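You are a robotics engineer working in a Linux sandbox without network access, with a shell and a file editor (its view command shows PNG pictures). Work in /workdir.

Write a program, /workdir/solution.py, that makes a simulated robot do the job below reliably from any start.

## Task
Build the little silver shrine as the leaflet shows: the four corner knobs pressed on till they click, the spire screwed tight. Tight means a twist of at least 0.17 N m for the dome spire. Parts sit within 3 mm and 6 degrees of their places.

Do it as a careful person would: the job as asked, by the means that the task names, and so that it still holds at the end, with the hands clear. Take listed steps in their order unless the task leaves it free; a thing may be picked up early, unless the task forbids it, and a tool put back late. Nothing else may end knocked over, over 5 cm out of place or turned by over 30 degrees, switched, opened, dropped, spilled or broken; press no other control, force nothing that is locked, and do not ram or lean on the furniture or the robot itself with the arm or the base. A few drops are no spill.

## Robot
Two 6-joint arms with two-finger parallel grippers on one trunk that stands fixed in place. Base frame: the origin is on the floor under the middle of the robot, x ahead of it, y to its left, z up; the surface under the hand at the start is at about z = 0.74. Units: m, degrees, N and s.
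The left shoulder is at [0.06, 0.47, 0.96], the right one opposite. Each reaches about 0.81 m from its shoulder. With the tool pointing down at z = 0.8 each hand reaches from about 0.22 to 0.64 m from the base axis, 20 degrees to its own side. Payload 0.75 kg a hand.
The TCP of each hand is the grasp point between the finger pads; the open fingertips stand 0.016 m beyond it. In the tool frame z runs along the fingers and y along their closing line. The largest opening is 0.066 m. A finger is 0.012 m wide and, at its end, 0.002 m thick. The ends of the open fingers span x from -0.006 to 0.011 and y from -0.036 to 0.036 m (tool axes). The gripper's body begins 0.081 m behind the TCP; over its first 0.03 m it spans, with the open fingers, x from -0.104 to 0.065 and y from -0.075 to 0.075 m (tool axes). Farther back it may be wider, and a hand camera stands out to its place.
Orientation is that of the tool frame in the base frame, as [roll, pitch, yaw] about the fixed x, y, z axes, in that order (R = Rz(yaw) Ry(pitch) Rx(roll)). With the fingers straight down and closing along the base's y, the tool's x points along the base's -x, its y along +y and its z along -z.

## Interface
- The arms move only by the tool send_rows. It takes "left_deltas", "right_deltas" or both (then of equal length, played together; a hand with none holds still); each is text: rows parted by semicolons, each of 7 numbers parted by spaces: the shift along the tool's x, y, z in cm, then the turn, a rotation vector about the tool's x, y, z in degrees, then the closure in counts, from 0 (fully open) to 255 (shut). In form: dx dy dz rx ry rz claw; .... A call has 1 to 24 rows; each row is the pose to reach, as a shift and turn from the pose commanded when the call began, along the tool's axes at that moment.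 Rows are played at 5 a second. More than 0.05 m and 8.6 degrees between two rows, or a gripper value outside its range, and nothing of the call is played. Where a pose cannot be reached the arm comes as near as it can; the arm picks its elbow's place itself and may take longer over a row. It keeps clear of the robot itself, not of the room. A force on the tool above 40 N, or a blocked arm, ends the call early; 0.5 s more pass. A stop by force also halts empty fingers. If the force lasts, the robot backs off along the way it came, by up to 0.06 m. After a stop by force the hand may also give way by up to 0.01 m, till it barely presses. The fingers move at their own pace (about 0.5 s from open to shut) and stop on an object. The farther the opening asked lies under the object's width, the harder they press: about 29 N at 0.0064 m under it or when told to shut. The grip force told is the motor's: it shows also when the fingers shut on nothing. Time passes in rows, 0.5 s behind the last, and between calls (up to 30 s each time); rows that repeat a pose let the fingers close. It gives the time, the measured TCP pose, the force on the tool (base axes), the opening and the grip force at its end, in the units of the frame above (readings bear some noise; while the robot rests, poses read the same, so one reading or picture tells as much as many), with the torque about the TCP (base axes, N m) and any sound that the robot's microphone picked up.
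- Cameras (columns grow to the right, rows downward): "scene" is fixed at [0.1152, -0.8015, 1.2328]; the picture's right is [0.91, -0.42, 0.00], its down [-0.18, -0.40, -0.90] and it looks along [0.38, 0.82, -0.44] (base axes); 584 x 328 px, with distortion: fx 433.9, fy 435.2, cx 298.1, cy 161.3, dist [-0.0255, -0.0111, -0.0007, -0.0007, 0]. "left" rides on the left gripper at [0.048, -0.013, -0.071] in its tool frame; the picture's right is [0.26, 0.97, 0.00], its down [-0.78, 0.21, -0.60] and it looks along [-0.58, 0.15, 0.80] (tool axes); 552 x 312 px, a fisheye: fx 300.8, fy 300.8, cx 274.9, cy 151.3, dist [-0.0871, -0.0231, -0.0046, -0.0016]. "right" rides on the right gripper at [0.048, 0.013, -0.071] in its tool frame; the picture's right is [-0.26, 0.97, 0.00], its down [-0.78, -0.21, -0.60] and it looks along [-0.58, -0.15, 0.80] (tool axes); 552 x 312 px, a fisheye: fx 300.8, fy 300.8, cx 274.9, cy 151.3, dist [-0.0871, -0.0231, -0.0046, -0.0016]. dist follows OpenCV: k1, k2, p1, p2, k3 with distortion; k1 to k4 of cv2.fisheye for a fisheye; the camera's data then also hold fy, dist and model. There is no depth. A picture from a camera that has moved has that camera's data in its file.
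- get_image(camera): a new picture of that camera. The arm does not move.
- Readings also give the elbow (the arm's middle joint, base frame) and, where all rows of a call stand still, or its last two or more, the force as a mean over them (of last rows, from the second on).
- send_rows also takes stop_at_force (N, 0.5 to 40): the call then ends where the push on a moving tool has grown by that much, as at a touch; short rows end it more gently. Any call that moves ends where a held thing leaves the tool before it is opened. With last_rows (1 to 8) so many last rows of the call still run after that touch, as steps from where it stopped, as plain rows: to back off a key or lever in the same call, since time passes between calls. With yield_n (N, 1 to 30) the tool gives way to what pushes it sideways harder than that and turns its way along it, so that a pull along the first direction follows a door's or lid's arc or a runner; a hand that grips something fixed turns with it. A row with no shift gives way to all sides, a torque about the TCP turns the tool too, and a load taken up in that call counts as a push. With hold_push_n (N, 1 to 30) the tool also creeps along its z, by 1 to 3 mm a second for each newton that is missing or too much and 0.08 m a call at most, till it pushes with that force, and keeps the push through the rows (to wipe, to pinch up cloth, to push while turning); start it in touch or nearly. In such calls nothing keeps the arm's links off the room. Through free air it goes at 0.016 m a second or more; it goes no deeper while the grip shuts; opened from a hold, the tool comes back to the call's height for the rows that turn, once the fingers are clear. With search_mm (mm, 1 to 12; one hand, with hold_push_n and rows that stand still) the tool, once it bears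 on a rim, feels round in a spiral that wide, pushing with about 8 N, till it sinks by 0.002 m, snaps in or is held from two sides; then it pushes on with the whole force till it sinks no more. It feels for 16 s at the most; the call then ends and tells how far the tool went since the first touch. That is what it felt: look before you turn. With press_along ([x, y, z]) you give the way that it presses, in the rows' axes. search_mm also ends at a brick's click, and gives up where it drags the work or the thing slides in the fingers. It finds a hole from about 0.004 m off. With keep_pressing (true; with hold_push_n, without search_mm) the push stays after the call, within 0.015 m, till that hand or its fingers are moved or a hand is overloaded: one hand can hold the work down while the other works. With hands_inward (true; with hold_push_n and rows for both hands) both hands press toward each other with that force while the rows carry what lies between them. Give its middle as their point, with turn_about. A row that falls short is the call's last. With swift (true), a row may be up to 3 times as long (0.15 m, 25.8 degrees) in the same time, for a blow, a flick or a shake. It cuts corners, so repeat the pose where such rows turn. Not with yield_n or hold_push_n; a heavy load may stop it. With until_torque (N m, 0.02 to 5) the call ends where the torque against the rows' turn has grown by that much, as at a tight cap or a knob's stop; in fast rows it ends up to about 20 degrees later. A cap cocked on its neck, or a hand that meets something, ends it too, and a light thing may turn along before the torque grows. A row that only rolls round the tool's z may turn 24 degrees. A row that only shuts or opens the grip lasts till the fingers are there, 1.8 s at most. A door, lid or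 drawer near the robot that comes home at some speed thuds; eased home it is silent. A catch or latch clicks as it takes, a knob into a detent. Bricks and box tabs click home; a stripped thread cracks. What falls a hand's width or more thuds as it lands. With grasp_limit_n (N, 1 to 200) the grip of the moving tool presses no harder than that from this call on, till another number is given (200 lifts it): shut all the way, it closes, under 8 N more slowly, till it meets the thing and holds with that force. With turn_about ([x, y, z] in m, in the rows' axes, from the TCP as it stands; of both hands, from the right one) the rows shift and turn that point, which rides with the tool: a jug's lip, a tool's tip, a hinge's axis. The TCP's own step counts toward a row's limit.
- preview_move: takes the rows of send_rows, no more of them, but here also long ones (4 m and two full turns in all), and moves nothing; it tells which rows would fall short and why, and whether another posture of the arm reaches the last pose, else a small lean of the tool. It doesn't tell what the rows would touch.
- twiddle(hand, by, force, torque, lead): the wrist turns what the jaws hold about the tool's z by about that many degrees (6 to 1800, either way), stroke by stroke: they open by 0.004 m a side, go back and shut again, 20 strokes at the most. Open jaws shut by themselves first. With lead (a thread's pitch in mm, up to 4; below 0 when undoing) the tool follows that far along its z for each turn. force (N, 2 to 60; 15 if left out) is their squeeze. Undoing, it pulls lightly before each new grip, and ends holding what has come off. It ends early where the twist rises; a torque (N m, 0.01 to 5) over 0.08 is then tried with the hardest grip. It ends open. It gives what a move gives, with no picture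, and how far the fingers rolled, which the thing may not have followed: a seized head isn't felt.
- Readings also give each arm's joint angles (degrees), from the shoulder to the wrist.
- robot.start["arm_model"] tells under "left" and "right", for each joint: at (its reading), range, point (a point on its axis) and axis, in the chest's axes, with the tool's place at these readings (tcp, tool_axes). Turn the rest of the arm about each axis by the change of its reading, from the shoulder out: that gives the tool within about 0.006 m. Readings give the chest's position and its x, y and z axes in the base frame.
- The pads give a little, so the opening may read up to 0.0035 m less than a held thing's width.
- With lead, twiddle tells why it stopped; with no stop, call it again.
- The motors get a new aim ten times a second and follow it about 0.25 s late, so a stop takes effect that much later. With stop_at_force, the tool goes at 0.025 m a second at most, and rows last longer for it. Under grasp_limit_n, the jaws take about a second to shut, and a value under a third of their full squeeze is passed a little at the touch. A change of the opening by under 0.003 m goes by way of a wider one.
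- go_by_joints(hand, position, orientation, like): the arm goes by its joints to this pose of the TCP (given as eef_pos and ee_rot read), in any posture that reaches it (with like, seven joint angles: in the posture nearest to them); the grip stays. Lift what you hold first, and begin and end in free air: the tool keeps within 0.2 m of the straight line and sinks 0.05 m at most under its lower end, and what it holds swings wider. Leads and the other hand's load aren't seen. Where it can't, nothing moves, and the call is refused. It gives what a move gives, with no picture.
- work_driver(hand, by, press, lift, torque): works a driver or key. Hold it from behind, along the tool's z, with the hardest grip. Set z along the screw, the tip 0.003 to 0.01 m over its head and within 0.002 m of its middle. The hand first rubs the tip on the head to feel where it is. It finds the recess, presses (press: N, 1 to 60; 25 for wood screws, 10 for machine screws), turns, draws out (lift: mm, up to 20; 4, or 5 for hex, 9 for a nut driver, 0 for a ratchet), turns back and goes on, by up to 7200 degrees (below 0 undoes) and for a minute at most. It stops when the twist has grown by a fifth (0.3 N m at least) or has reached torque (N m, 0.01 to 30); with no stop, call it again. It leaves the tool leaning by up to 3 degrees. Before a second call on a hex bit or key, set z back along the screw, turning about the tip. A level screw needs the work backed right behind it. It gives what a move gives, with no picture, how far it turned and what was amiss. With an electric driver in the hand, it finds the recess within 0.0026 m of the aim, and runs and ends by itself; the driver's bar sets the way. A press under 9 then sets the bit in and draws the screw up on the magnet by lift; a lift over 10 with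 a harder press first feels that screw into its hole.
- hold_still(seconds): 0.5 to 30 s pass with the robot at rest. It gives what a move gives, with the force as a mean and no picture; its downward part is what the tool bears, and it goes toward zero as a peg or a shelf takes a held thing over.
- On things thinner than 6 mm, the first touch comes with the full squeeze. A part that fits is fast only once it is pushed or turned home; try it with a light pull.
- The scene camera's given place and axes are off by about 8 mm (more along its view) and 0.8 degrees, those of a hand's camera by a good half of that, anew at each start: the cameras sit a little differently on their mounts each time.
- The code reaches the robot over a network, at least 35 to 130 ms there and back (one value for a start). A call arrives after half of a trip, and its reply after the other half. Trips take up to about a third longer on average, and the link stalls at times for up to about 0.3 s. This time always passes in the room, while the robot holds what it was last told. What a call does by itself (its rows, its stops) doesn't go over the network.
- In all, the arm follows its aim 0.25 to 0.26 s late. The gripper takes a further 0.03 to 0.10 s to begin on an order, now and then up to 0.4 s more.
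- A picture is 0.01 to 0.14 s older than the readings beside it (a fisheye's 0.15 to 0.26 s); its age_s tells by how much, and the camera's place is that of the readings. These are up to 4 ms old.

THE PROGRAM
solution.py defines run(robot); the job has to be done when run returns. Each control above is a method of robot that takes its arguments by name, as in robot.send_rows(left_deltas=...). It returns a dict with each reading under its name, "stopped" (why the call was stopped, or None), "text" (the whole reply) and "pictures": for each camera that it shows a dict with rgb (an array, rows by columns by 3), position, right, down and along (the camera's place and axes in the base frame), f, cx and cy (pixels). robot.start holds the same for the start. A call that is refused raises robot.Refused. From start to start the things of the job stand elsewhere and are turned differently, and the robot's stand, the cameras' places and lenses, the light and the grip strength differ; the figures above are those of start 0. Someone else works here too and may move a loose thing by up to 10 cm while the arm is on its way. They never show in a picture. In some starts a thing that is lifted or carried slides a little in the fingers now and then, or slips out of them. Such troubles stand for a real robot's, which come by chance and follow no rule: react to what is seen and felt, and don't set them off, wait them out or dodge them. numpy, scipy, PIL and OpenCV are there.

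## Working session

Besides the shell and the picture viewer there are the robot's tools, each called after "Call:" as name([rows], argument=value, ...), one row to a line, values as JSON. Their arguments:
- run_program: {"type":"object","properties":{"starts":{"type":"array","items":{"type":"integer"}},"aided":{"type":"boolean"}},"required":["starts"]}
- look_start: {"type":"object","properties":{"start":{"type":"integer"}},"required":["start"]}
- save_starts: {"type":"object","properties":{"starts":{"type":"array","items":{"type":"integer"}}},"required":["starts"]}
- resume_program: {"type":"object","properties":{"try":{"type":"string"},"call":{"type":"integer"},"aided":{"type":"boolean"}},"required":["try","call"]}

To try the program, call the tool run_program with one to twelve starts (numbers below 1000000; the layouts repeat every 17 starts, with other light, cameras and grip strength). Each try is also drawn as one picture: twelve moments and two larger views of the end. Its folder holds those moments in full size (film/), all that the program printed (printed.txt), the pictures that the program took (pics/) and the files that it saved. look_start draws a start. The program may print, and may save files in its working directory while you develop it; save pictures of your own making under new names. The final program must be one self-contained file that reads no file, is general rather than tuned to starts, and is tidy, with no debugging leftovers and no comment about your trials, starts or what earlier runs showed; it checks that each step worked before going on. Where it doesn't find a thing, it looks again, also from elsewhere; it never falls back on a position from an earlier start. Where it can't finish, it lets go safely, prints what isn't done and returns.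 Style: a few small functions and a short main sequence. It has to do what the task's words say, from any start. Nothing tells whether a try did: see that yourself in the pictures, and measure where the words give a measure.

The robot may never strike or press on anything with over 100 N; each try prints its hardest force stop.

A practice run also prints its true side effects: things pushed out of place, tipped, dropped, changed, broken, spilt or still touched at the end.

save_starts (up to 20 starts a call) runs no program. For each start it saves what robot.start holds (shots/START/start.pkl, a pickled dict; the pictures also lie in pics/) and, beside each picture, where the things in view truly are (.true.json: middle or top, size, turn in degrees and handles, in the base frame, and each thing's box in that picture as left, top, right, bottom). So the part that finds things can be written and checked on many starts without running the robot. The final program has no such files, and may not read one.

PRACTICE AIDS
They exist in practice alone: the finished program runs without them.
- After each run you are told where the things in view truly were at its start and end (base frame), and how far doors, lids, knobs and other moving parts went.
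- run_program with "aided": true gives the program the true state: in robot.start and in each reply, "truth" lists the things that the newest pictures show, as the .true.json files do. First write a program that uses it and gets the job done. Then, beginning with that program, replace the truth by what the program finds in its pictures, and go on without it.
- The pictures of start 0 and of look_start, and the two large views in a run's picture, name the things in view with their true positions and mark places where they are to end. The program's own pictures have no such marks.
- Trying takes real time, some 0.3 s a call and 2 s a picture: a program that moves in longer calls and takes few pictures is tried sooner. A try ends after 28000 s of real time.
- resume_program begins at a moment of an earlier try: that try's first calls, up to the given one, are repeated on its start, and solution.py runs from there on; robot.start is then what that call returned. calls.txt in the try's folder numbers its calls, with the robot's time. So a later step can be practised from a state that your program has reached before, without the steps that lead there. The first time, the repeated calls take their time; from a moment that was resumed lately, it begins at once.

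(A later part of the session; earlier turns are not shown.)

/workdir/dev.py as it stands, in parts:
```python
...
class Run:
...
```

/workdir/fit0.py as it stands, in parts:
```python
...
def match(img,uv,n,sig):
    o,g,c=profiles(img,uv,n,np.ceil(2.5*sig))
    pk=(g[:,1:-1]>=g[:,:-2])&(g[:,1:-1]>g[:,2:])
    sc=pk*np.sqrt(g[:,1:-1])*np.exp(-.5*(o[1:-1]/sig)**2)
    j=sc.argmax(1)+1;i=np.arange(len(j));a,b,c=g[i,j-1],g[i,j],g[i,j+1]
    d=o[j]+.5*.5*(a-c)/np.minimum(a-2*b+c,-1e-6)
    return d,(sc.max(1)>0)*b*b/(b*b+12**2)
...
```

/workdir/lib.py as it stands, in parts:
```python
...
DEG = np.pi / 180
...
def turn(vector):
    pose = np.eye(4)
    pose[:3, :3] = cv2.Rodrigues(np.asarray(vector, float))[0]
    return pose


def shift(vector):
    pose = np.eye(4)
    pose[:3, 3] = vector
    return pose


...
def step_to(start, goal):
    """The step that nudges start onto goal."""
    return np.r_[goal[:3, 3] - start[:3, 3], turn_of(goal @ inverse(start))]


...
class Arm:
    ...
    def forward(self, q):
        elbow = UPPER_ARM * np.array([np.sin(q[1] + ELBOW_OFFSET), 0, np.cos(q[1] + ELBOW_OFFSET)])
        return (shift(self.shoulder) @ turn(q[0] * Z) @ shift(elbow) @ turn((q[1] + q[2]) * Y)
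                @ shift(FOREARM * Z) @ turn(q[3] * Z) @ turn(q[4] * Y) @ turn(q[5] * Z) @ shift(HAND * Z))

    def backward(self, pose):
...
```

```bash
cd /workdir; cat > f1.py <<'E'
import sys,re
# f1.py run [kinds..]: one line per step
for run in sys.argv[1:]:
    print('----',run);cur=None
    for l in open(f'/workdir/runs/{run}/dev.txt'):
        l=l.rstrip()
        if '==' in l:
            if cur:print(cur)
            cur=l[:60].replace('  ',' ')
        elif cur is not None:
            m=re.match(r'\[\d+\]\s+(down|wiggle|search|home) (\[[^\]]*\])',l)
            if m:cur+=' | '+m[1][0]+' '+' '.join('%.1f'%float(x) for x in m[2][1:-1].split())
            m=re.search(r'end truth \(\[([^\]]*)\], (\S+), (\d+).*wanted \[([^\]]*)\]',l)
            if m:cur+=' => '+' '.join('%.0f'%((float(a)-float(b))*1000) for a,b in zip(m[1].split(','),m[4].split(',')))+' tilt '+m[3]
            if 'TROUBLE' in l:cur+=' '+l[:70]
    print(cur)
E
python3 f1.py 009_start5 009_start7 009_start8 009_start10 009_start11 009_start13 009_start16
```

```text
---- 009_start5
[57] == lotus seat cost 2.1 lean 8 width 42 t 63.0 [59] TROUBLE lotus seat Trouble('not seen')
[62] == arched panel cost 0.2 lean 0 width 4 t 119.1 | d 0.4 -0.6 2.8 | h 1.4 0.8 2.2 => -2 0 -1 tilt 0
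[92] == side railing cost 2.3 lean 0 width 4 t 156.3 | d 0.6 0.3 4.2 | h 1.5 0.8 -0.4 => -2 1 -2 tilt 0
[124] == side railing cost 12.5 lean 24 width 44 t 196.0 | d -0.4 0.1 2.6 | h -0.2 0.4 0.3 => -5 1 -0 tilt 0
[156] == pillar cost 0.0 lean 0 width 16 t 239.4 | d 0.7 -0.0 1.1 => -3 -0 -1 tilt 0
[183] == pillar cost 0.0 lean 0 width 16 t 271.1 | d 0.1 -0.6 -0.5 => -3 -0 -2 tilt 0
[209] == pillar cost 0.0 lean 0 width 16 t 302.5 | d 0.3 0.0 0.4 => -3 -1 -3 tilt 0
[238] == pillar cost 0.0 lean 0 width 16 t 336.8 | d -0.1 -0.3 0.3 => -3 -0 -2 tilt 0
[265] == relay roof left cost 0.6 lean 0 [438.41 90.23 752.
[286] == roof cost 7.6 lean 31 width 51 t 373.2 | d -1.6 -0.7 3.4 | h 0.2 0.4 0.6 => -3 -0 -2 tilt 0
[321] == corner knob cost 8.3 lean 0 width 16 t 448.5 | d 1.4 -0.1 0.9 => -2 -0 1 tilt 0
[351] == corner knob cost 9.2 lean 0 width 16 t 504.4 | d 1.2 0.3 0.1 => -2 -0 0 tilt 0
[381] == corner knob cost 13.7 lean 0 width 16 t 551.4 [383] TROUBLE corner knob Trouble('not seen')
[386] == corner knob cost 13.6 lean 0 width 16 t 564.7 [388] TROUBLE corner knob Trouble('not seen')
[391] == dome cost 4.7 lean 0 width 57 t 575.6 | d -1.1 0.1 39.4 | h 0.7 0.7 -0.3 => -2 1 -2 tilt 0
[422] == spire cost 9.4 lean 8 width 25 t 617.9 | d 0.7 0.2 3.0 | h 1.4 0.5 2.7 => -4 -3 2 tilt 0
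---- 009_start7
[53] == lotus seat cost 0.1 lean 0 width 42 t 61.1 | d 0.3 0.7 0.2 => 1 3 -2 tilt 0
[84] == arched panel cost 0.2 lean 0 width 4 t 132.0 | d 2.5 2.9 13.8 | w 2.9 1.2 3.1 | h 2.9 2.3 2.9 => 0 4 -2 tilt 0
[118] == side railing cost 2.4 lean 0 width 4 t 175.0 | d 2.0 1.2 5.5 | h 2.8 1.4 0.9 => 2 3 -2 tilt 0
[143] == side railing cost 11.9 lean 24 width 44 t 205.2 | d 2.9 2.2 13.3 | w 1.5 -1.0 2.6 | h -0.2 -0.3 -2.0 => -12 5 -11 tilt 59
[175] == pillar cost 0.0 lean 0 width 16 t 250.0 | d 0.1 1.5 2.4 | h 2.6 4.6 1.9 => -1 3 -1 tilt 0
[203] == pillar cost 0.0 lean 0 width 16 t 283.2 | d 0.3 0.7 3.7 | h 1.9 1.5 -1.2 => 0 3 -2 tilt 0
[232] == pillar cost 0.0 lean 0 width 16 t 317.8 | d 6.3 4.6 10.2 | w 8.2 5.9 9.4 | w 9.0 6.9 7.2 | w 7.3 5.5 3.9 | h 13.0 10.0 2.8 => 47 43 -34 tilt 91
[261] == pillar cost 0.0 lean 0 width 16 t 363.2 | d 1.0 0.4 4.2 | h 5.1 2.2 4.0 => -0 4 -3 tilt 0
[294] == relay roof left cost 3.2 lean 16 [440.28 -36.04 752 [298] TROUBLE roof Trouble('not seen')
[301] == corner knob cost 5.3 lean 0 width 16 t 416.6 | d 1.0 0.5 2.1 | h 2.4 1.9 -1.3 => -2 6 -5 tilt 1
[327] == corner knob cost 5.3 lean 0 width 16 t 453.8 | d -0.1 1.0 1.2 => -2 6 -1 tilt 0
[353] == corner knob cost 5.5 lean 0 width 16 t 489.3 | d 0.1 0.7 3.5 | h -0.3 0.6 -4.2 => -16 77 -2 tilt 1 [380] TROUBLE corner knob Trouble('no relay')
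[383] == dome cost 0.5 lean 0 width 57 t 529.8 | d -0.1 0.7 40.4 | h -0.1 0.5 -5.2 => -26 17 -104 tilt 152
[414] == spire cost 6.6 lean 0 width 25 t 571.1 | d 1.0 0.1 2.3 | h 1.2 0.2 -4.6 => 73 -98 -187 tilt 60
---- 009_start8
[54] == lotus seat cost 0.0 lean 0 width 42 t 51.2 | d 0.8 -0.1 1.5 => 2 1 -0 tilt 0
[80] == arched panel cost 0.2 lean 0 width 4 t 127.7 | d -0.7 0.1 2.0 | h 0.2 -0.2 -0.5 => 3 1 0 tilt 0
[106] == side railing cost 2.3 lean 0 width 4 t 156.8 | d 0.9 -1.1 2.4 | h 1.1 -1.1 -1.1 => 3 -1 -0 tilt 0
[132] == side railing cost 11.0 lean 24 width 4 t 188.8 | d -0.1 1.0 5.6 | h 0.5 1.2 -0.1 => 3 1 -1 tilt 0
[161] == pillar cost 0.0 lean 0 width 16 t 231.1 | d 2.8 2.1 8.0 | w 1.7 1.2 0.2 => 2 1 -2 tilt 0
[195] == pillar cost 0.0 lean 0 width 16 t 278.8 | d 0.9 0.4 4.0 | h 1.0 0.2 -1.5 => 2 0 -1 tilt 0
[225] == pillar cost 0.0 lean 0 width 16 t 314.7 | d 1.4 1.7 4.8 | h 3.0 3.1 -0.1 => 2 0 0 tilt 0
[257] == pillar cost 0.0 lean 0 width 16 t 352.3 | d 5.1 3.9 8.8 | w 8.6 7.5 8.2 | w 8.1 6.6 7.2 | w 4.3 2.8 -2.9 => 2 0 -2 tilt 0
[288] == relay roof left cost 0.0 lean 0 [418.83 60.58 752.
[308] == roof cost 3.5 lean 16 width 51 t 405.8 | d 2.3 4.4 16.4 | w 2.1 3.5 11.2 | w 2.9 4.1 7.9 | h 4.2 8.3 -2.3 => -39 2 -79 tilt 121
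[346] == corner knob cost 9.1 lean 16 width 16 t 490.7 | d 6.0 7.6 2.0 => 28 39 -136 tilt 104
[378] == corner knob cost 9.7 lean 0 width 16 t 542.3 [380] TROUBLE corner knob Trouble('not seen')
[383] == corner knob cost 9.8 lean 0 width 16 t 557.0 [385] TROUBLE corner knob Trouble('not seen')
[388] == corner knob cost 9.9 lean 0 width 16 t 568.0 [390] TROUBLE corner knob Trouble('not seen')
[393] == relay dome left cost 0.0 lean 0 [315.05 16.79 752.
[411] == dome cost 4.8 lean 0 width 57 t 585.4 | d -0.4 0.9 39.2 | h -0.2 1.6 -5.0 => 23 -7 -86 tilt 57
[440] == relay spire left cost 7.3 lean 24 [288.14  4.88 75
[458] == spire cost 6.7 lean 0 width 25 t 656.1 | d 1.2 -0.4 2.0 | h 1.5 -0.3 -4.6 => 110 165 -199 tilt 98
---- 009_start10
[57] == lotus seat cost 2.8 lean 16 width 42 t 61.0 | d -0.2 -0.0 0.4 => -2 5 -2 tilt 0
[80] == arched panel cost 0.3 lean 0 width 4 t 135.7 | d 0.5 0.6 4.3 | h 1.1 1.3 -0.4 => -1 4 -1 tilt 0
[109] == side railing cost 2.2 lean 0 width 4 t 170.2 | d -0.4 0.9 4.7 | h 1.4 1.8 3.3 => -1 7 -2 tilt 0
[137] == side railing cost 10.4 lean 24 width 4 t 204.8 | d 0.4 1.3 12.9 | s 0.4 -2.2 0.4 => -1 3 1 tilt 0
[165] == pillar cost 0.0 lean 0 width 16 t 246.6 | d -0.2 1.1 1.6 => -2 4 -3 tilt 0
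[194] == pillar cost 0.0 lean 0 width 16 t 280.4 | d -0.4 0.4 0.7 => -2 3 -2 tilt 0
[219] == pillar cost 0.0 lean 0 width 16 t 312.2 | d 1.1 0.1 1.7 => -2 5 -2 tilt 0
[246] == pillar cost 0.0 lean 0 width 16 t 343.3 | d 0.0 0.4 0.8 => -2 4 -1 tilt 0
[273] == relay roof left cost 0.0 lean 0 [450.37 87.15 752.
[290] == roof cost 8.1 lean 31 width 51 t 380.4 | d -0.2 0.5 6.0 | h 2.2 1.1 0.8 => -1 4 -1 tilt 0
[319] == corner knob cost 6.9 lean 0 width 16 t 441.1 | d 0.5 0.6 3.7 | h 1.1 1.2 -1.1 => -2 3 -1 tilt 0
[349] == corner knob cost 6.9 lean 0 width 16 t 488.6 | d 0.3 0.7 2.5 | h 2.5 3.7 1.8 => -2 8 -2 tilt 0
[377] == corner knob cost 6.9 lean 0 width 16 t 532.8 | d 2.8 0.8 7.8 | s -2.4 -2.0 7.0 | h 1.9 1.4 6.7 => -17 10 -9 tilt 104
[404] == corner knob cost 7.4 lean 8 width 16 t 587.5 | d 0.3 1.0 2.5 | h 1.6 1.1 -0.9 => -0 5 1 tilt 0
[433] == dome cost 4.8 lean 0 width 57 t 627.1 | d -0.2 0.2 40.9 | h 1.0 1.8 -0.3 => -1 5 -2 tilt 0
[460] == relay spire right cost 3.7 lean 16 [ 289.68 -433.54
[478] == spire cost 6.6 lean 0 width 25 t 701.5 | d 0.3 0.4 3.2 | h 2.1 1.8 3.2 => -2 3 -2 tilt 0
---- 009_start11
[54] == lotus seat cost 0.0 lean 0 width 42 t 53.3 | d 0.8 0.7 0.2 => 2 -0 -1 tilt 0
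[83] == arched panel cost 0.2 lean 0 width 4 t 137.5 | d 0.1 0.8 2.2 | h 0.4 0.9 -0.8 => 1 2 -0 tilt 0
[113] == side railing cost 2.3 lean 0 width 4 t 173.7 | d -0.1 0.9 2.5 | h 0.2 1.0 -2.7 => 1 0 -2 tilt 0
[146] == side railing cost 12.3 lean 24 width 44 t 213.5 | d 3.7 1.4 7.6 | h 4.7 1.2 2.5 => -16 -9 -29 tilt 145
[177] == pillar cost 0.0 lean 0 width 16 t 251.0 | d 4.3 3.2 8.7 | w 6.9 4.2 8.1 | w 7.2 2.9 7.1 | w 4.6 2.4 -1.6 => 1 1 -2 tilt 0
[213] == pillar cost 0.0 lean 0 width 16 t 310.4 | d 0.9 0.5 4.6 | h 1.8 0.8 -1.2 => 2 -0 -2 tilt 0
[246] == pillar cost 0.0 lean 0 width 16 t 352.5 | d -12.4 -13.6 6.6 | w -13.3 -16.8 1.2 => 24 24 -53 tilt 122
[275] == pillar cost 0.0 lean 0 width 16 t 392.4 | d 0.6 0.7 7.0 | w 0.4 0.3 0.7 [303] TROUBLE pillar Refused('row 1 steps farther than a row can; noth
[307] == relay roof left cost 1.9 lean 16 [343.92 60.12 752
[326] == roof cost 0.7 lean 8 width 51 t 443.6 | d -0.8 -1.0 3.5 | h 0.0 -0.8 -0.1 => 3 0 -2 tilt 0
[357] == corner knob cost 6.9 lean 0 width 16 t 510.3 | d 0.8 -0.2 0.6 => 1 -1 -2 tilt 0
[382] == corner knob cost 7.0 lean 0 width 16 t 552.8 | d 0.1 0.8 1.8 => -0 -0 -0 tilt 0
[407] == corner knob cost 6.8 lean 0 width 16 t 591.7 | d 0.1 0.0 0.9 => 49 -28 -136 tilt 104
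[434] == corner knob cost 7.7 lean 0 width 16 t 631.8 | d -0.8 0.4 1.1 => 1 -1 0 tilt 0 [459] TROUBLE dome Trouble('no relay')
[462] == spire cost 10.2 lean 0 width 25 t 674.0 | d 0.6 0.2 3.4 | h 1.9 2.1 1.3 => 2 -0 -1 tilt 0
---- 009_start13
[54] == lotus seat cost 0.5 lean 8 width 42 t 53.7 [65] TROUBLE lotus seat Trouble('dropped')
[68] == arched panel cost 0.2 lean 0 width 4 t 122.8 | d 0.3 1.2 3.4 | h 1.4 1.5 -1.4 => -5 -2 -2 tilt 0
[94] == side railing cost 2.3 lean 0 width 4 t 154.0 | d 0.8 0.5 4.3 | h 2.2 1.2 1.4 => -5 -1 -2 tilt 0
[122] == side railing cost 14.8 lean 24 width 44 t 190.5 | d 0.7 6.3 16.9 | s -2.0 -4.0 3.3 | h -1.5 -3.4 2.9 => -8 -28 -15 tilt 69
[150] == pillar cost 0.0 lean 0 width 16 t 237.4 | d -0.1 0.3 1.7 => -5 -2 -2 tilt 0
[176] == pillar cost 0.0 lean 0 width 16 t 270.3 | d -0.1 0.6 0.7 => -6 -3 -2 tilt 0
[205] == pillar cost 0.0 lean 0 width 16 t 306.5 | d 0.4 0.6 1.3 => -6 -3 -3 tilt 0
[234] == pillar cost 0.0 lean 0 width 16 t 342.1 | d 0.4 -0.1 1.0 => -5 -3 -3 tilt 0
[259] == relay roof left cost 0.3 lean 0 [485.16 93.09 752.
[280] == roof cost 13.6 lean 37 width 51 t 380.0 | d 8.4 5.1 13.7 | s 3.7 13.6 6.3 | h 4.6 15.5 0.6 => -0 1 -3 tilt 19
[316] == corner knob cost 7.0 lean 0 width 16 t 478.3 | d 0.9 1.2 2.3 | h 0.1 0.6 -5.9 => 50 28 -114 tilt 104
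[347] == corner knob cost 9.6 lean 0 width 16 t 528.2 [357] TROUBLE corner knob Trouble('missed')
[360] == corner knob cost 9.4 lean 0 width 16 t 554.4 [369] TROUBLE corner knob Trouble('missed')
[372] == corner knob cost 9.8 lean 0 width 16 t 574.7 [381] TROUBLE corner knob Trouble('missed')
[384] == relay dome left cost 8.5 lean 24 [291.37 19.3 752 [389] TROUBLE dome Trouble('not seen')
[392] == relay spire left cost 0.0 lean 0 [309.47  7.39 752
[412] == spire cost 0.0 lean 0 width 25 t 619.2 | d 0.5 0.0 2.0 => -7 -16 -168 tilt 75
---- 009_start16
[54] == lotus seat cost 14.1 lean 37 width 42 t 51.2 | d 6.0 3.3 12.8 | w 7.4 6.4 9.5 | w 3.5 10.4 4.6 | h 5.0 11.2 -4.2 => -3 30 2 tilt 180
[86] == arched panel cost 0.4 lean 0 width 4 t 148.0 | d 1.7 1.9 13.2 | w 0.6 0.9 0.9 => 5 7 1 tilt 5
[120] == side railing cost 2.3 lean 0 width 4 t 196.1 | d 1.9 1.4 11.7 | w 0.5 2.0 0.8 => -1 4 -1 tilt 0
[147] == side railing cost 11.6 lean 24 width 44 t 233.0 | d 0.5 -0.2 2.4 | h 1.2 0.4 1.9 => 4 4 2 tilt 0
[177] == pillar cost 0.0 lean 0 width 16 t 269.3 | d -0.4 0.4 1.0 => 1 6 0 tilt 0
[202] == pillar cost 0.1 lean 0 width 16 t 301.5 | d 0.1 0.6 1.5 => 2 5 -1 tilt 0
[226] == pillar cost 0.0 lean 0 width 16 t 330.7 | d 0.9 0.9 -0.1 => 3 8 -1 tilt 0
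[254] == pillar cost 0.0 lean 0 width 16 t 363.4 | d 0.1 0.8 0.6 => 1 6 -2 tilt 0
[283] == relay roof left cost 4.5 lean 24 [528.29 36.39 752
[300] == roof cost 9.3 lean 31 width 51 t 403.1 | d 4.0 1.0 6.7 | h 7.3 3.2 -2.3 => 34 0 -95 tilt 44
[336] == corner knob cost 7.0 lean 0 width 16 t 474.3 | d 3.1 1.7 4.7 | h 4.0 2.4 -3.5 => 22 26 -71 tilt 42
[365] == corner knob cost 6.8 lean 0 width 16 t 522.8 | d 1.5 2.2 7.8 | w -0.0 -1.3 -2.3 => 87 -41 -72 tilt 42
[391] == corner knob cost 7.1 lean 0 width 16 t 567.6 | d -0.2 1.7 1.0 => -31 -25 -71 tilt 42
[418] == corner knob cost 12.8 lean 8 width 16 t 607.2 | d 0.1 -0.2 1.9 => 34 -93 -73 tilt 42
[446] == dome cost 5.3 lean 8 width 57 t 644.5 [448] TROUBLE dome Trouble('not seen')
[451] == relay spire left cost 9.3 lean 16 [322.6 40.7 752.
[472] == spire cost 0.4 lean 0 width 25 t 662.1 | d 0.5 -0.4 1.9 => -14 65 -198 tilt 98
```

```bash
cd /workdir; export OMP_NUM_THREADS=1; python3 -c "
from dev import *
r=Run('009_start9')
for l in r.L:
    if l.get('n') in (470,475) and l['call']=='get_image':
        for t in l['reply']['truth']: print(t)
        print()
for l in r.L:
    if l['call']=='twiddle': print(l['reply']['text'])
" | cut -c1-330; sed -n 161,195p runs/009_start8/dev.txt | head -0; grep -n -A22 '^\[161\] ==' runs/009_start8/dev.txt | cut -c1-200;  grep -n -A22 '^\[257\] ==' runs/009_start8/dev.txt | cut -c1-200; grep -n -A26 '^\[308\] ==' runs/009_start8/dev.txt | cut -c1-200
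```

```text
{'name': 'shrine plinth', 'centre': [0.441, -0.087, 0.771], 'size': [0.14, 0.138, 0.038], 'yaw': -169.0, 'tilt': 0, 'foot_top_z': [0.752, 0.79]}
{'name': 'lotus seat', 'centre': [0.442, -0.091, 0.786], 'size': [0.042, 0.042, 0.02], 'yaw': 26.0, 'tilt': 0, 'foot_top_z': [0.776, 0.796]}
{'name': 'arched panel', 'centre': [0.451, -0.134, 0.82], 'size': [0.058, 0.004, 0.087], 'yaw': -169.0, 'tilt': 0, 'foot_top_z': [0.777, 0.864]}
{'name': 'side railing', 'centre': [0.492, -0.085, 0.799], 'size': [0.044, 0.004, 0.045], 'yaw': -78.0, 'tilt': 0, 'foot_top_z': [0.777, 0.822]}
{'name': 'shrine pillar', 'centre': [0.498, -0.119, 0.835], 'size': [0.019, 0.019, 0.114], 'yaw': -76.0, 'tilt': 4, 'foot_top_z': [0.777, 0.892]}
{'name': 'shrine pillar', 'centre': [0.389, -0.068, 0.834], 'size': [0.019, 0.019, 0.114], 'yaw': -63.0, 'tilt': 0, 'foot_top_z': [0.777, 0.891]}
{'name': 'shrine pillar', 'centre': [0.481, -0.047, 0.834], 'size': [0.019, 0.019, 0.114], 'yaw': -63.0, 'tilt': 3, 'foot_top_z': [0.777, 0.892]}
{'name': 'shrine pillar', 'centre': [0.406, -0.14, 0.834], 'size': [0.019, 0.019, 0.114], 'yaw': -61.0, 'tilt': 2, 'foot_top_z': [0.777, 0.892]}
{'name': 'shrine roof', 'centre': [0.444, -0.09, 0.911], 'size': [0.132, 0.112, 0.069], 'yaw': -165.0, 'tilt': 1, 'foot_top_z': [0.876, 0.947]}
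{'name': 'fluted dome', 'centre': [0.445, -0.09, 0.916], 'size': [0.055, 0.055, 0.038], 'yaw': -59.0, 'tilt': 1, 'foot_top_z': [0.896, 0.935]}
{'name': 'corner knob', 'centre': [0.499, -0.114, 0.896], 'size': [0.016, 0.016, 0.027], 'yaw': 168.0, 'tilt': 4, 'foot_top_z': [0.882, 0.91]}
{'name': 'corner knob', 'centre': [0.408, -0.139, 0.896], 'size': [0.016, 0.016, 0.027], 'yaw': 106.0, 'tilt': 2, 'foot_top_z': [0.882, 0.91]}
{'name': 'corner knob', 'centre': [0.48, -0.044, 0.895], 'size': [0.016, 0.016, 0.027], 'yaw': -116.0, 'tilt': 1, 'foot_top_z': [0.882, 0.909]}
{'name': 'corner knob', 'centre': [0.389, -0.068, 0.896], 'size': [0.016, 0.016, 0.027], 'yaw': -109.0, 'tilt': 0, 'foot_top_z': [0.882, 0.909]}
{'name': 'dome spire', 'centre': [0.444, -0.09, 0.963], 'size': [0.025, 0.025, 0.05], 'yaw': 107.0, 'tilt': 1, 'foot_top_z': [0.938, 0.989]}
{'name': 'green work board', 'centre': [0.415, -0.15, 0.753], 'size': [0.64, 0.32, 0.026], 'yaw': -90.0, 'tilt': 0, 'foot_top_z': [0.74, 0.766]}

{'name': 'shrine plinth', 'centre': [0.441, -0.087, 0.771], 'size': [0.14, 0.138, 0.038], 'yaw': -169.0, 'tilt': 0, 'foot_top_z': [0.752, 0.79]}
{'name': 'lotus seat', 'centre': [0.442, -0.091, 0.786], 'size': [0.042, 0.042, 0.02], 'yaw': 26.0, 'tilt': 0, 'foot_top_z': [0.776, 0.796]}
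{'name': 'arched panel', 'centre': [0.451, -0.134, 0.82], 'size': [0.058, 0.004, 0.087], 'yaw': -169.0, 'tilt': 0, 'foot_top_z': [0.777, 0.864]}
{'name': 'side railing', 'centre': [0.492, -0.085, 0.799], 'size': [0.044, 0.004, 0.045], 'yaw': -78.0, 'tilt': 0, 'foot_top_z': [0.777, 0.822]}
{'name': 'side railing', 'centre': [0.54, -0.035, 0.775], 'size': [0.044, 0.004, 0.045], 'yaw': -90.0, 'tilt': 0, 'foot_top_z': [0.753, 0.798]}
{'name': 'shrine pillar', 'centre': [0.496, -0.122, 0.834], 'size': [0.019, 0.019, 0.114], 'yaw': -77.0, 'tilt': 0, 'foot_top_z': [0.777, 0.891]}
{'name': 'shrine pillar', 'centre': [0.389, -0.068, 0.834], 'size': [0.019, 0.019, 0.114], 'yaw': -63.0, 'tilt': 0, 'foot_top_z': [0.777, 0.891]}
{'name': 'shrine pillar', 'centre': [0.482, -0.05, 0.834], 'size': [0.019, 0.019, 0.114], 'yaw': -63.0, 'tilt': 0, 'foot_top_z': [0.777, 0.891]}
{'name': 'shrine pillar', 'centre': [0.404, -0.141, 0.834], 'size': [0.019, 0.019, 0.114], 'yaw': -61.0, 'tilt': 0, 'foot_top_z': [0.777, 0.891]}
{'name': 'shrine roof', 'centre': [0.444, -0.094, 0.911], 'size': [0.132, 0.112, 0.069], 'yaw': -169.0, 'tilt': 0, 'foot_top_z': [0.876, 0.945]}
{'name': 'fluted dome', 'centre': [0.445, -0.094, 0.915], 'size': [0.055, 0.055, 0.038], 'yaw': -62.0, 'tilt': 0, 'foot_top_z': [0.896, 0.934]}
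{'name': 'corner knob', 'centre': [0.496, -0.123, 0.896], 'size': [0.016, 0.016, 0.027], 'yaw': 167.0, 'tilt': 0, 'foot_top_z': [0.882, 0.909]}
{'name': 'corner knob', 'centre': [0.404, -0.141, 0.896], 'size': [0.016, 0.016, 0.027], 'yaw': 106.0, 'tilt': 0, 'foot_top_z': [0.882, 0.909]}
{'name': 'corner knob', 'centre': [0.482, -0.05, 0.894], 'size': [0.016, 0.016, 0.027], 'yaw': -119.0, 'tilt': 0, 'foot_top_z': [0.881, 0.908]}
{'name': 'corner knob', 'centre': [0.389, -0.068, 0.896], 'size': [0.016, 0.016, 0.027], 'yaw': -109.0, 'tilt': 0, 'foot_top_z': [0.882, 0.909]}
{'name': 'dome spire', 'centre': [0.444, -0.094, 0.963], 'size': [0.025, 0.025, 0.05], 'yaw': 104.0, 'tilt': 0, 'foot_top_z': [0.938, 0.988]}

time_s: 708.2
left_eef_pos: [0.2634, 0.4097, 1.0655]
left_ee_rot: [-175.8, 2.2, -177.8]
left_contact_force: [-0.7, -0.7, -0.9]
left_wrist_torque: [-0.02, 0.0, -0.03]
left_gripper_width: 0.0581
left_grasp_force: 0.0
left_joint angles: [13.2, -30.1, 0.0, 117.2, 3.5, 89.7, 15.4]
left_elbow: [-0.0374, 0.4931, 1.2507]
right_eef_pos: [0.4479, -0.1019, 0.9515]
right_ee_rot: [171.9, -0.7, 127.9]
right_contact_force: [-3.6, -4.0, 1.3]
right_wrist_torque: [0.06, -0.02, -0.09]
right_gripper_width: 0.0243
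right_grasp_force: 14.0
right_joint angles: [43.5, 31.7, 0.0, 64.9, -0.1, 75.2, 95.7]
right_elbow: [0.2121, -0.3259, 1.1848]
chest position: [-0.0002, 0.0001, 0.9601]
chest axes: [[1.0, 0.0, 0.0001], [0.0, 1.0, 0.0], [-0.0001, 0.0, 1.0]]
heard: pop, pop, pop
fingers rolled: 79.0
strokes: 2
stopped: it has come off its thread and is still held
87:[161] == pillar cost 0.0 lean 0 width 16 t 231.1
88-[164]   seen 0.90 1.00 [ 0.78 -0.54 -1.06 -0.25  0.34 -0.07] ([0.395, -0.29, 0.81], -90.0, 0, [0.753, 0.867])
89-[170]   ease [1.19 0.13 4.85] [1.4  0.56 2.73] [1.28 2.45 1.6 ]
90-[171]   shut 13.4 [-0.8 -2.2  4.9] [ 0.82  1.94  0.83  0.53 -0.25  0.32]
91-[174]   held 0.73 0.48 [ 1.28 -0.82 -1.62  0.43  1.56  0.01] pt [ 4.05 -0.25  9.99] open 13.4
92-[176]   held 0.63 0.48 [ 0.18  0.04 -0.25 -0.08  0.02  0.04] pt [ 4.21 -0.32  9.74] open 13.4
93-[176]   shrine 0.90 0.09 [ 1.03 -1.04 -0.87 -0.26  0.09  0.58] ([0.386, -0.149, 0.771], -90.0, 0, [0.752, 0.79])
94-[177]   above [-0.62  3.07 18.28]
95-[180]   trimmed [ 1.17 -2.53 14.29] [-0.53 -0.3  -0.4 ]
96-[182]   shrine 0.67 0.09 [ 0.01 -0.04 -0.05 -0.03  0.03 -0.  ] ([0.386, -0.149, 0.771], -90.0, 0, [0.752, 0.79])
97-[185]   trimmed [ 0.62 -0.42 14.04] [-0.18 -0.16  0.11] [-2.3 -2.9 -0.2]
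98-[186]   down [2.83 2.06 7.96] [0.1 1.2 7.5] depth 10.0
99-[187]   wiggle [1.71 1.17 0.19] [-1.  -1.2  1.6]
100-[188]   truth ([0.433, -0.102, 0.837], -60.0, 0, [0.78, 0.894])
101-[189]   own press [ 2.93  2.41 -2.26] [ 1.1  0.1 12.3] [ 0.03 -0.75 -0.59  0.02  0.67 -0.07]
102-[190]   own press [ 6.71  8.02 -3.1 ] [ 0.   0.7 17.1] [ 0.07 -1.61 -0.82  0.24  0.27 -0.1 ]
103-[191]   relaxed [ 6.48  8.39 -2.61] [ 0.6  1.  -2.3]
104-[195]   end truth ([0.433, -0.102, 0.834], -60.0, 0, [0.777, 0.891]) wanted [0.4311, -0.1032, 0.8356]
105-[195] == pillar cost 0.0 lean 0 width 16 t 278.8
106-[197]   seen 0.92 1.00 [ 0.98 -0.6  -0.28 -0.33  0.33 -0.13] ([0.325, -0.35, 0.81], -90.0, 0, [0.753, 0.867])
107-[201]   ease [1.73 1.05 5.18] [-0.35  0.29  3.63] [2.79 1.52 1.34]
108-[202]   shut 13.5 [0.  0.5 5.6] [ 2.45  1.39  1.27  0.2  -0.8   0.1 ]
109-[205]   held 0.75 0.50 [ 2.68 -0.16 -1.05 -0.1   1.99  0.03] pt [ 5.72 -0.29 10.32] open 13.5
141:[257] == pillar cost 0.0 lean 0 width 16 t 352.3
142-[259]   seen 0.93 1.00 [ 0.91 -0.85 -0.86 -0.07  0.53 -0.03] ([0.395, -0.35, 0.81], -90.0, 0, [0.753, 0.867])
143-[265]   ease [1.72 3.28 4.69] [-2.69  1.63  3.21] [2.01 1.91 1.39]
144-[266]   shut 13.2 [1.8 0.3 9.2] [ 2.47  1.66  1.09  0.37 -0.54  0.09]
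145-[269]   held 0.79 0.48 [ 2.67 -0.73 -1.26  0.36  1.85  0.03] pt [ 5.15 -0.25 10.18] open 13.2
146-[271]   held 0.59 0.48 [-0.05  0.03 -0.   -0.08 -0.05  0.02] pt [ 5.16 -0.33 10.17] open 13.2
147-[271]   shrine 0.78 0.39 [-0.11  0.15  1.11  0.08  0.19 -0.11] ([0.387, -0.149, 0.771], -90.0, 0, [0.752, 0.79])
148-[272]   above [-1.43  2.13 16.67]
149-[274]   trimmed [-0.12  0.18 15.2 ] [-0.01 -0.13  0.18]
150-[276]   shrine 0.80 0.43 [-0.34 -0.11  0.29 -0.16 -0.02 -0.05] ([0.387, -0.149, 0.771], -90.0, 0, [0.752, 0.79])
151-[276]   trimmed [ 0.27  0.18 14.69] [ 0.16 -0.11  0.24] [-1.6 -1.8  1.8]
152-[277]   down [5.12 3.91 8.85] [ 0.2  0.4 16. ] depth 10.0
153-[278]   wiggle [8.62 7.49 8.24] [ 3.6  3.6 16.7]
154-[279]   wiggle [8.11 6.57 7.15] [-0.4 -0.3 12.1]
155-[280]   wiggle [ 4.32  2.84 -2.94] [0.5 0.6 0.4]
156-[281]   truth ([0.36, -0.195, 0.836], -61.0, 2, [0.779, 0.893])
157-[282]   own press [ 7.05  6.01 -4.95] [ 1.1  1.4 16.8] [ 0.03 -1.36 -0.58 -0.05  0.01 -0.  ]
158-[283]   own press [11.73 10.62 -5.95] [ 0.3  0.  21.8] [ 0.03 -2.4  -0.91  0.   -0.02 -0.04]
159-[284]   relaxed [11.71 10.94 -5.46] [ 1.1  0.  -3.9]
160-[288]   end truth ([0.359, -0.196, 0.834], -60.0, 0, [0.777, 0.891]) wanted [0.357, -0.196, 0.836]
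161-[288] == relay roof left cost 0.0 lean 0 [418.83  60.58 752.     0.     0.     0.  ]
162-[291]   seen 0.84 0.71 [-1.55  2.62  2.09  0.14 -0.09 -0.16] ([0.454, 0.062, 0.787], -4.0, 0, [0.752, 0.821])
163-[297]   ease [-0.77  2.01  1.45] [ 0.48  0.32 -1.14] [-1.65  0.54 -1.3 ]
167:[308] == roof cost 3.5 lean 16 width 51 t 405.8
168-[310]   seen 0.81 0.63 [ 1.13 -3.62  0.12 -0.26  0.07 -0.49] ([0.422, 0.057, 0.787], -1.0, 0, [0.752, 0.821])
169-[316]   ease [ 1.24 -2.07  1.55] [ 0.66 -0.84 -0.16] [3.13 3.36 8.  ]
170-[317]   shut 51.3 [-5.7 -9.3  2.1] [ 3.2   3.84  8.09  0.54 -0.68  0.02]
171-[320]   held 0.71 0.63 [ 0.62  0.11 -0.25 -0.22  0.72  0.23] pt [ 9.55  0.05 16.17] open 51.3
172-[321]    #321 send_rows stopped in row 3 (right hand): the force on the tool passed its limit at 40 N (the readings are from after the stop); the commanded pose is now the measured one []
173-[322]   held 0.73 0.63 [-0.01 -0.02  0.01  0.01 -0.03 -0.01] pt [ 9.55  0.04 16.17] open 51.3
174-[322]   shrine 0.00 0.00 [0. 0. 0. 0. 0. 0.] ([0.387, -0.149, 0.771], -90.0, 0, [0.752, 0.79])
175-[323]    #323 send_rows stopped in row 4 (right hand): the force on the tool passed its limit at 40 N (the readings are from after the stop); the commanded pose is now the measured one []
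176-[324]   held 0.75 0.63 [-0.01  0.01 -0.02  0.    0.03 -0.01] pt [ 9.53  0.05 16.15] open 51.3
177-[326]   above [ 2.03  2.51 30.97]
178-[329]   trimmed [-0.28  2.25 30.8 ] [ 1.99 -0.7   0.16]
179-[334]   trimmed [ 0.25 -0.88 32.  ] [ 1.32 -0.89 -0.28] [ 2.3  2.2 -4.8]
180-[335]   down [ 2.27  4.39 16.35] [0.4 0.9 1.4] depth 15.0
181-[336]   wiggle [ 2.1   3.48 11.24] [-2.3 -2.4 -1.7]
182-[337]   wiggle [2.89 4.12 7.92] [ 1.2  1.1 -1.3]
183-[338]   home [ 4.16  8.29 -2.29] [1.  0.9 1.3]
184-[339]   truth ([0.387, -0.134, 0.884], -120.0, 91, [0.798, 0.97])
185-[340]   own press [  4.17   8.5  -11.9 ] [0.9 0.5 1. ] [ 0.01 -1.23  0.25  0.43 -0.98  0.12]
186-[341]   own press [  4.44   8.86 -21.42] [0.4 0.5 1.8] [ 0.01 -1.23  0.15  0.46 -0.92 -0.03]
187-[342]   relaxed [  5.4   12.11 -21.41] [ 2.8  4.4 -5.3]
188-[346]   end truth ([0.355, -0.147, 0.833], -122.0, 121, [0.743, 0.924]) wanted [0.3938, -0.1486, 0.9122]
189-[346] == corner knob cost 9.1 lean 16 width 16 t 490.7
190-[348]   seen 0.85 1.00 [ 0.24 -1.35 -0.13 -0.08 -0.19 -0.03] ([0.486, -0.24, 0.765], -83.0, 0, [0.752, 0.779])
191-[354]   ease [3.74 1.7  3.69] [2.98 0.19 0.78] [-1.15  6.14  3.14]
192-[355]   shut 14.2 [-3.  -0.7  2.4] [-1.29  5.62  2.81  1.64  0.38 -0.03]
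193-[358]   held 0.80 0.52 [ 0.27 -0.2  -0.74 -0.19 -0.02 -0.05] pt [-2.61 -0.23 14.32] open 14.2
```

View /workdir/runs/009_start9/film.png

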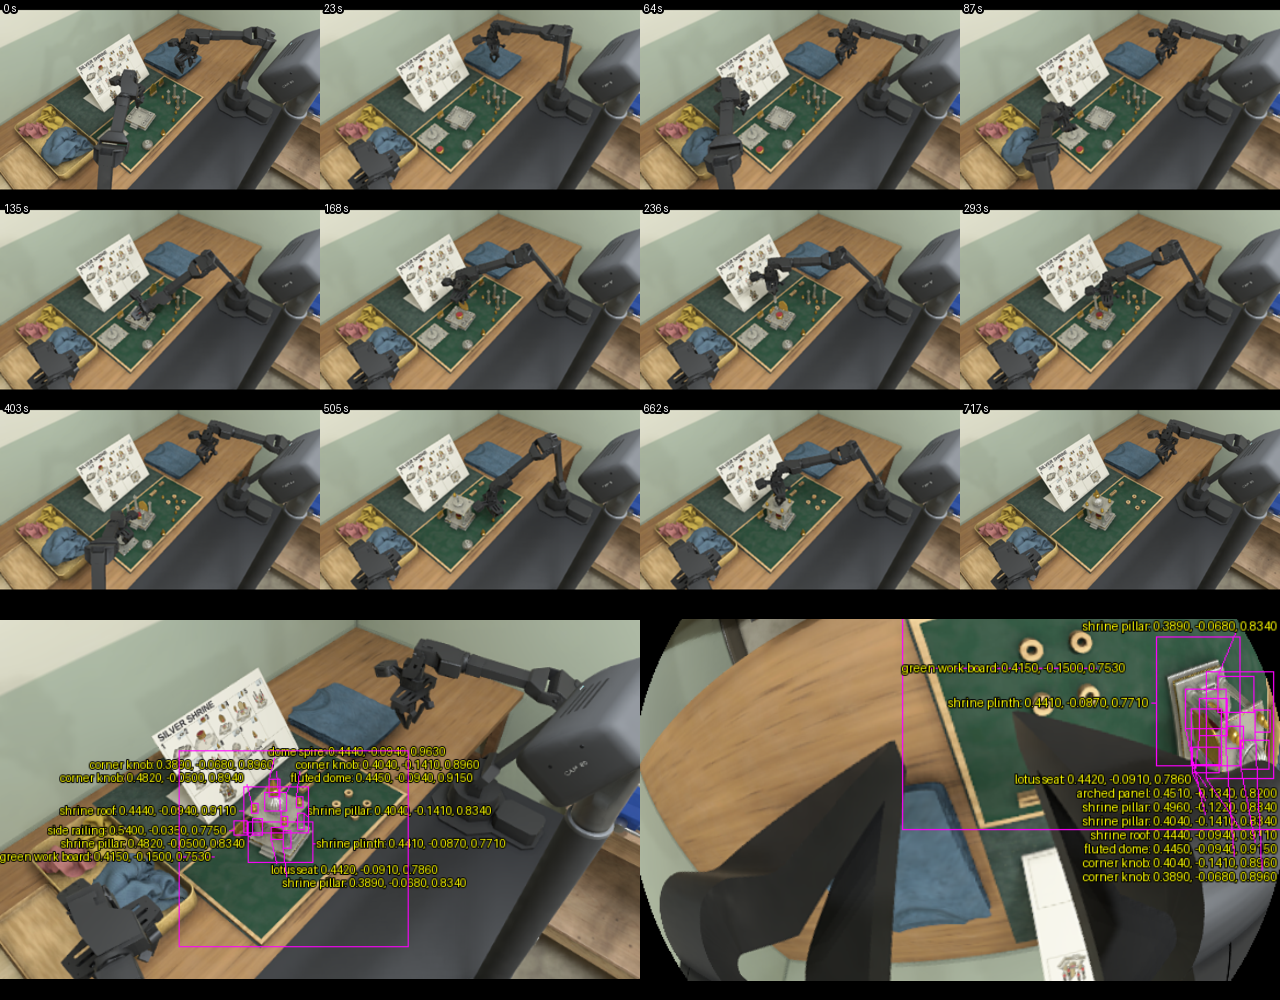

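```bash
cd /workdir; export OMP_NUM_THREADS=1; cat > k1.py <<'E'
from dev import *
import sys
def rq(a,rep):
    P=shift(rep[a.side+'_eef_pos']);P[:3,:3]=Rotation.from_euler('xyz',rep[a.side+'_ee_rot'],degrees=True).as_matrix();return a.backward(P)
def jac(a,q):
    T=a.forward(q);return np.array([step_to(T,a.forward(q+1e-5*e))/1e-5 for e in np.eye(6)]).T
def rows_of(name):
    r=Run(name);aim={};q={};out=[]
    for l in r.L:
        if l['call'] in('start','get_image','tag'):continue
        A=l['args'];rep=l['reply']
        if l['call']=='go_by_joints':
            h=A['hand'];a=r.arms[h];P=shift(A['position']);P[:3,:3]=Rotation.from_euler('xyz',A['orientation'],degrees=True).as_matrix();new=a.backward(P);nr=0
        elif l['call']=='send_rows':
            h='right' if 'right_deltas' in A else 'left';a=r.arms[h];rows=np.array([x.split() for x in A[h+'_deltas'].split(';')],float);nr=len(rows)
            new=None if aim.get(h) is None or rep['stopped'] or 'hold_push_n' in A or 'out of reach' in rep['text'] else a.backward(a.forward(aim[h])@shift(rows[-1,:3]/100)@turn(rows[-1,3:6]*DEG))
        else: h=A.get('hand','right');a=r.arms[h];new=None;nr=0
        qq=rq(a,rep)
        if new is not None and aim.get(h) is not None:
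            W=np.r_[rep[h+'_contact_force'],rep[h+'_wrist_torque']]
            out.append(dict(n=l['n'],h=h,q=qq,dq=qq-q[h],daim=new-aim[h],lag=qq-new,tau=jac(a,qq).T@W,W=W,nr=nr,t=rep['time_s']))
        aim[h]=new;q[h]=qq
    return out
if __name__=='__main__':
  for name in sys.argv[1:]:
    D=[d for d in rows_of(name) if d['h']=='right'];print(name,len(D))
    for j in range(6):
        x=np.array([d['lag'][j] for d in D]);y=np.array([d['tau'][j] for d in D])
        f=least_squares(lambda p:p[0]*(x-p[1])-y,[-50,0],loss='soft_l1',f_scale=.05 if j>2 else .3);print('  j%d K %.1f  zero %.2f deg  resid %.3f  lag pct'%(j,f.x[0],f.x[1]/DEG,np.median(abs(f.fun))*1.5),np.percentile(x,[2,15,50,85,98])/DEG)
E
python3 k1.py 009_start9 009_start8 009_start11 009_start5
```

```text
009_start9 301
  j0 K 28.2  zero 0.02 deg  resid 0.283  lag pct [-0.23 -0.14 -0.    0.12  0.33]
  j1 K 76.6  zero 1.06 deg  resid 0.975  lag pct [-0.21  0.07  0.56  2.62  3.2 ]
  j2 K 159.3  zero 0.27 deg  resid 1.216  lag pct [-0.64 -0.23  0.16  0.73  1.21]
  j3 K -4.0  zero -0.15 deg  resid 0.127  lag pct [-0.45 -0.22 -0.03  0.16  0.39]
  j4 K -3.2  zero -0.89 deg  resid 0.585  lag pct [-0.55 -0.21  0.15  0.49  0.82]
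  j5 K 0.7  zero -0.15 deg  resid 0.032  lag pct [-0.5  -0.27  0.02  0.25  0.51]
009_start8 151
  j0 K 39.0  zero 0.02 deg  resid 0.264  lag pct [-0.21 -0.12 -0.01  0.11  0.23]
  j1 K 73.7  zero 1.04 deg  resid 0.899  lag pct [-1.54  0.12  0.38  2.62  3.1 ]
  j2 K 172.6  zero 0.39 deg  resid 1.119  lag pct [-0.26  0.03  0.34  0.75  1.05]
  j3 K 7.2  zero 0.17 deg  resid 0.104  lag pct [-0.41 -0.21 -0.07  0.09  0.37]
  j4 K 47.9  zero 0.04 deg  resid 0.513  lag pct [-0.49 -0.29  0.01  0.3   1.03]
  j5 K 0.5  zero -0.01 deg  resid 0.030  lag pct [-0.38 -0.2   0.04  0.27  0.43]
009_start11 224
  j0 K 26.8  zero -0.02 deg  resid 0.232  lag pct [-0.29 -0.11  0.01  0.1   0.34]
  j1 K 75.2  zero 0.98 deg  resid 0.721  lag pct [-1.33  0.14  0.49  2.15  2.98]
  j2 K 112.5  zero 0.31 deg  resid 0.858  lag pct [-0.47 -0.11  0.18  0.7   1.11]
  j3 K 2.6  zero -0.05 deg  resid 0.099  lag pct [-0.42 -0.15 -0.    0.18  0.53]
  j4 K 24.7  zero 0.08 deg  resid 0.385  lag pct [-0.48 -0.31  0.05  0.4   0.88]
  j5 K 0.6  zero -0.22 deg  resid 0.023  lag pct [-0.6  -0.28 -0.02  0.2   0.43]
009_start5 311
  j0 K 21.0  zero 0.05 deg  resid 0.285  lag pct [-0.31 -0.15  0.01  0.17  0.34]
  j1 K 74.0  zero 0.95 deg  resid 0.856  lag pct [-1.65  0.02  0.47  2.03  2.93]
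  j2 K 121.7  zero 0.40 deg  resid 0.999  lag pct [-0.51 -0.14  0.33  0.81  1.13]
  j3 K 5.3  zero 0.08 deg  resid 0.124  lag pct [-0.47 -0.23 -0.05  0.13  0.46]
  j4 K 30.7  zero -0.01 deg  resid 0.508  lag pct [-0.66 -0.34 -0.01  0.34  0.83]
  j5 K 0.6  zero 0.09 deg  resid 0.032  lag pct [-0.64 -0.31  0.01  0.26  0.62]
```

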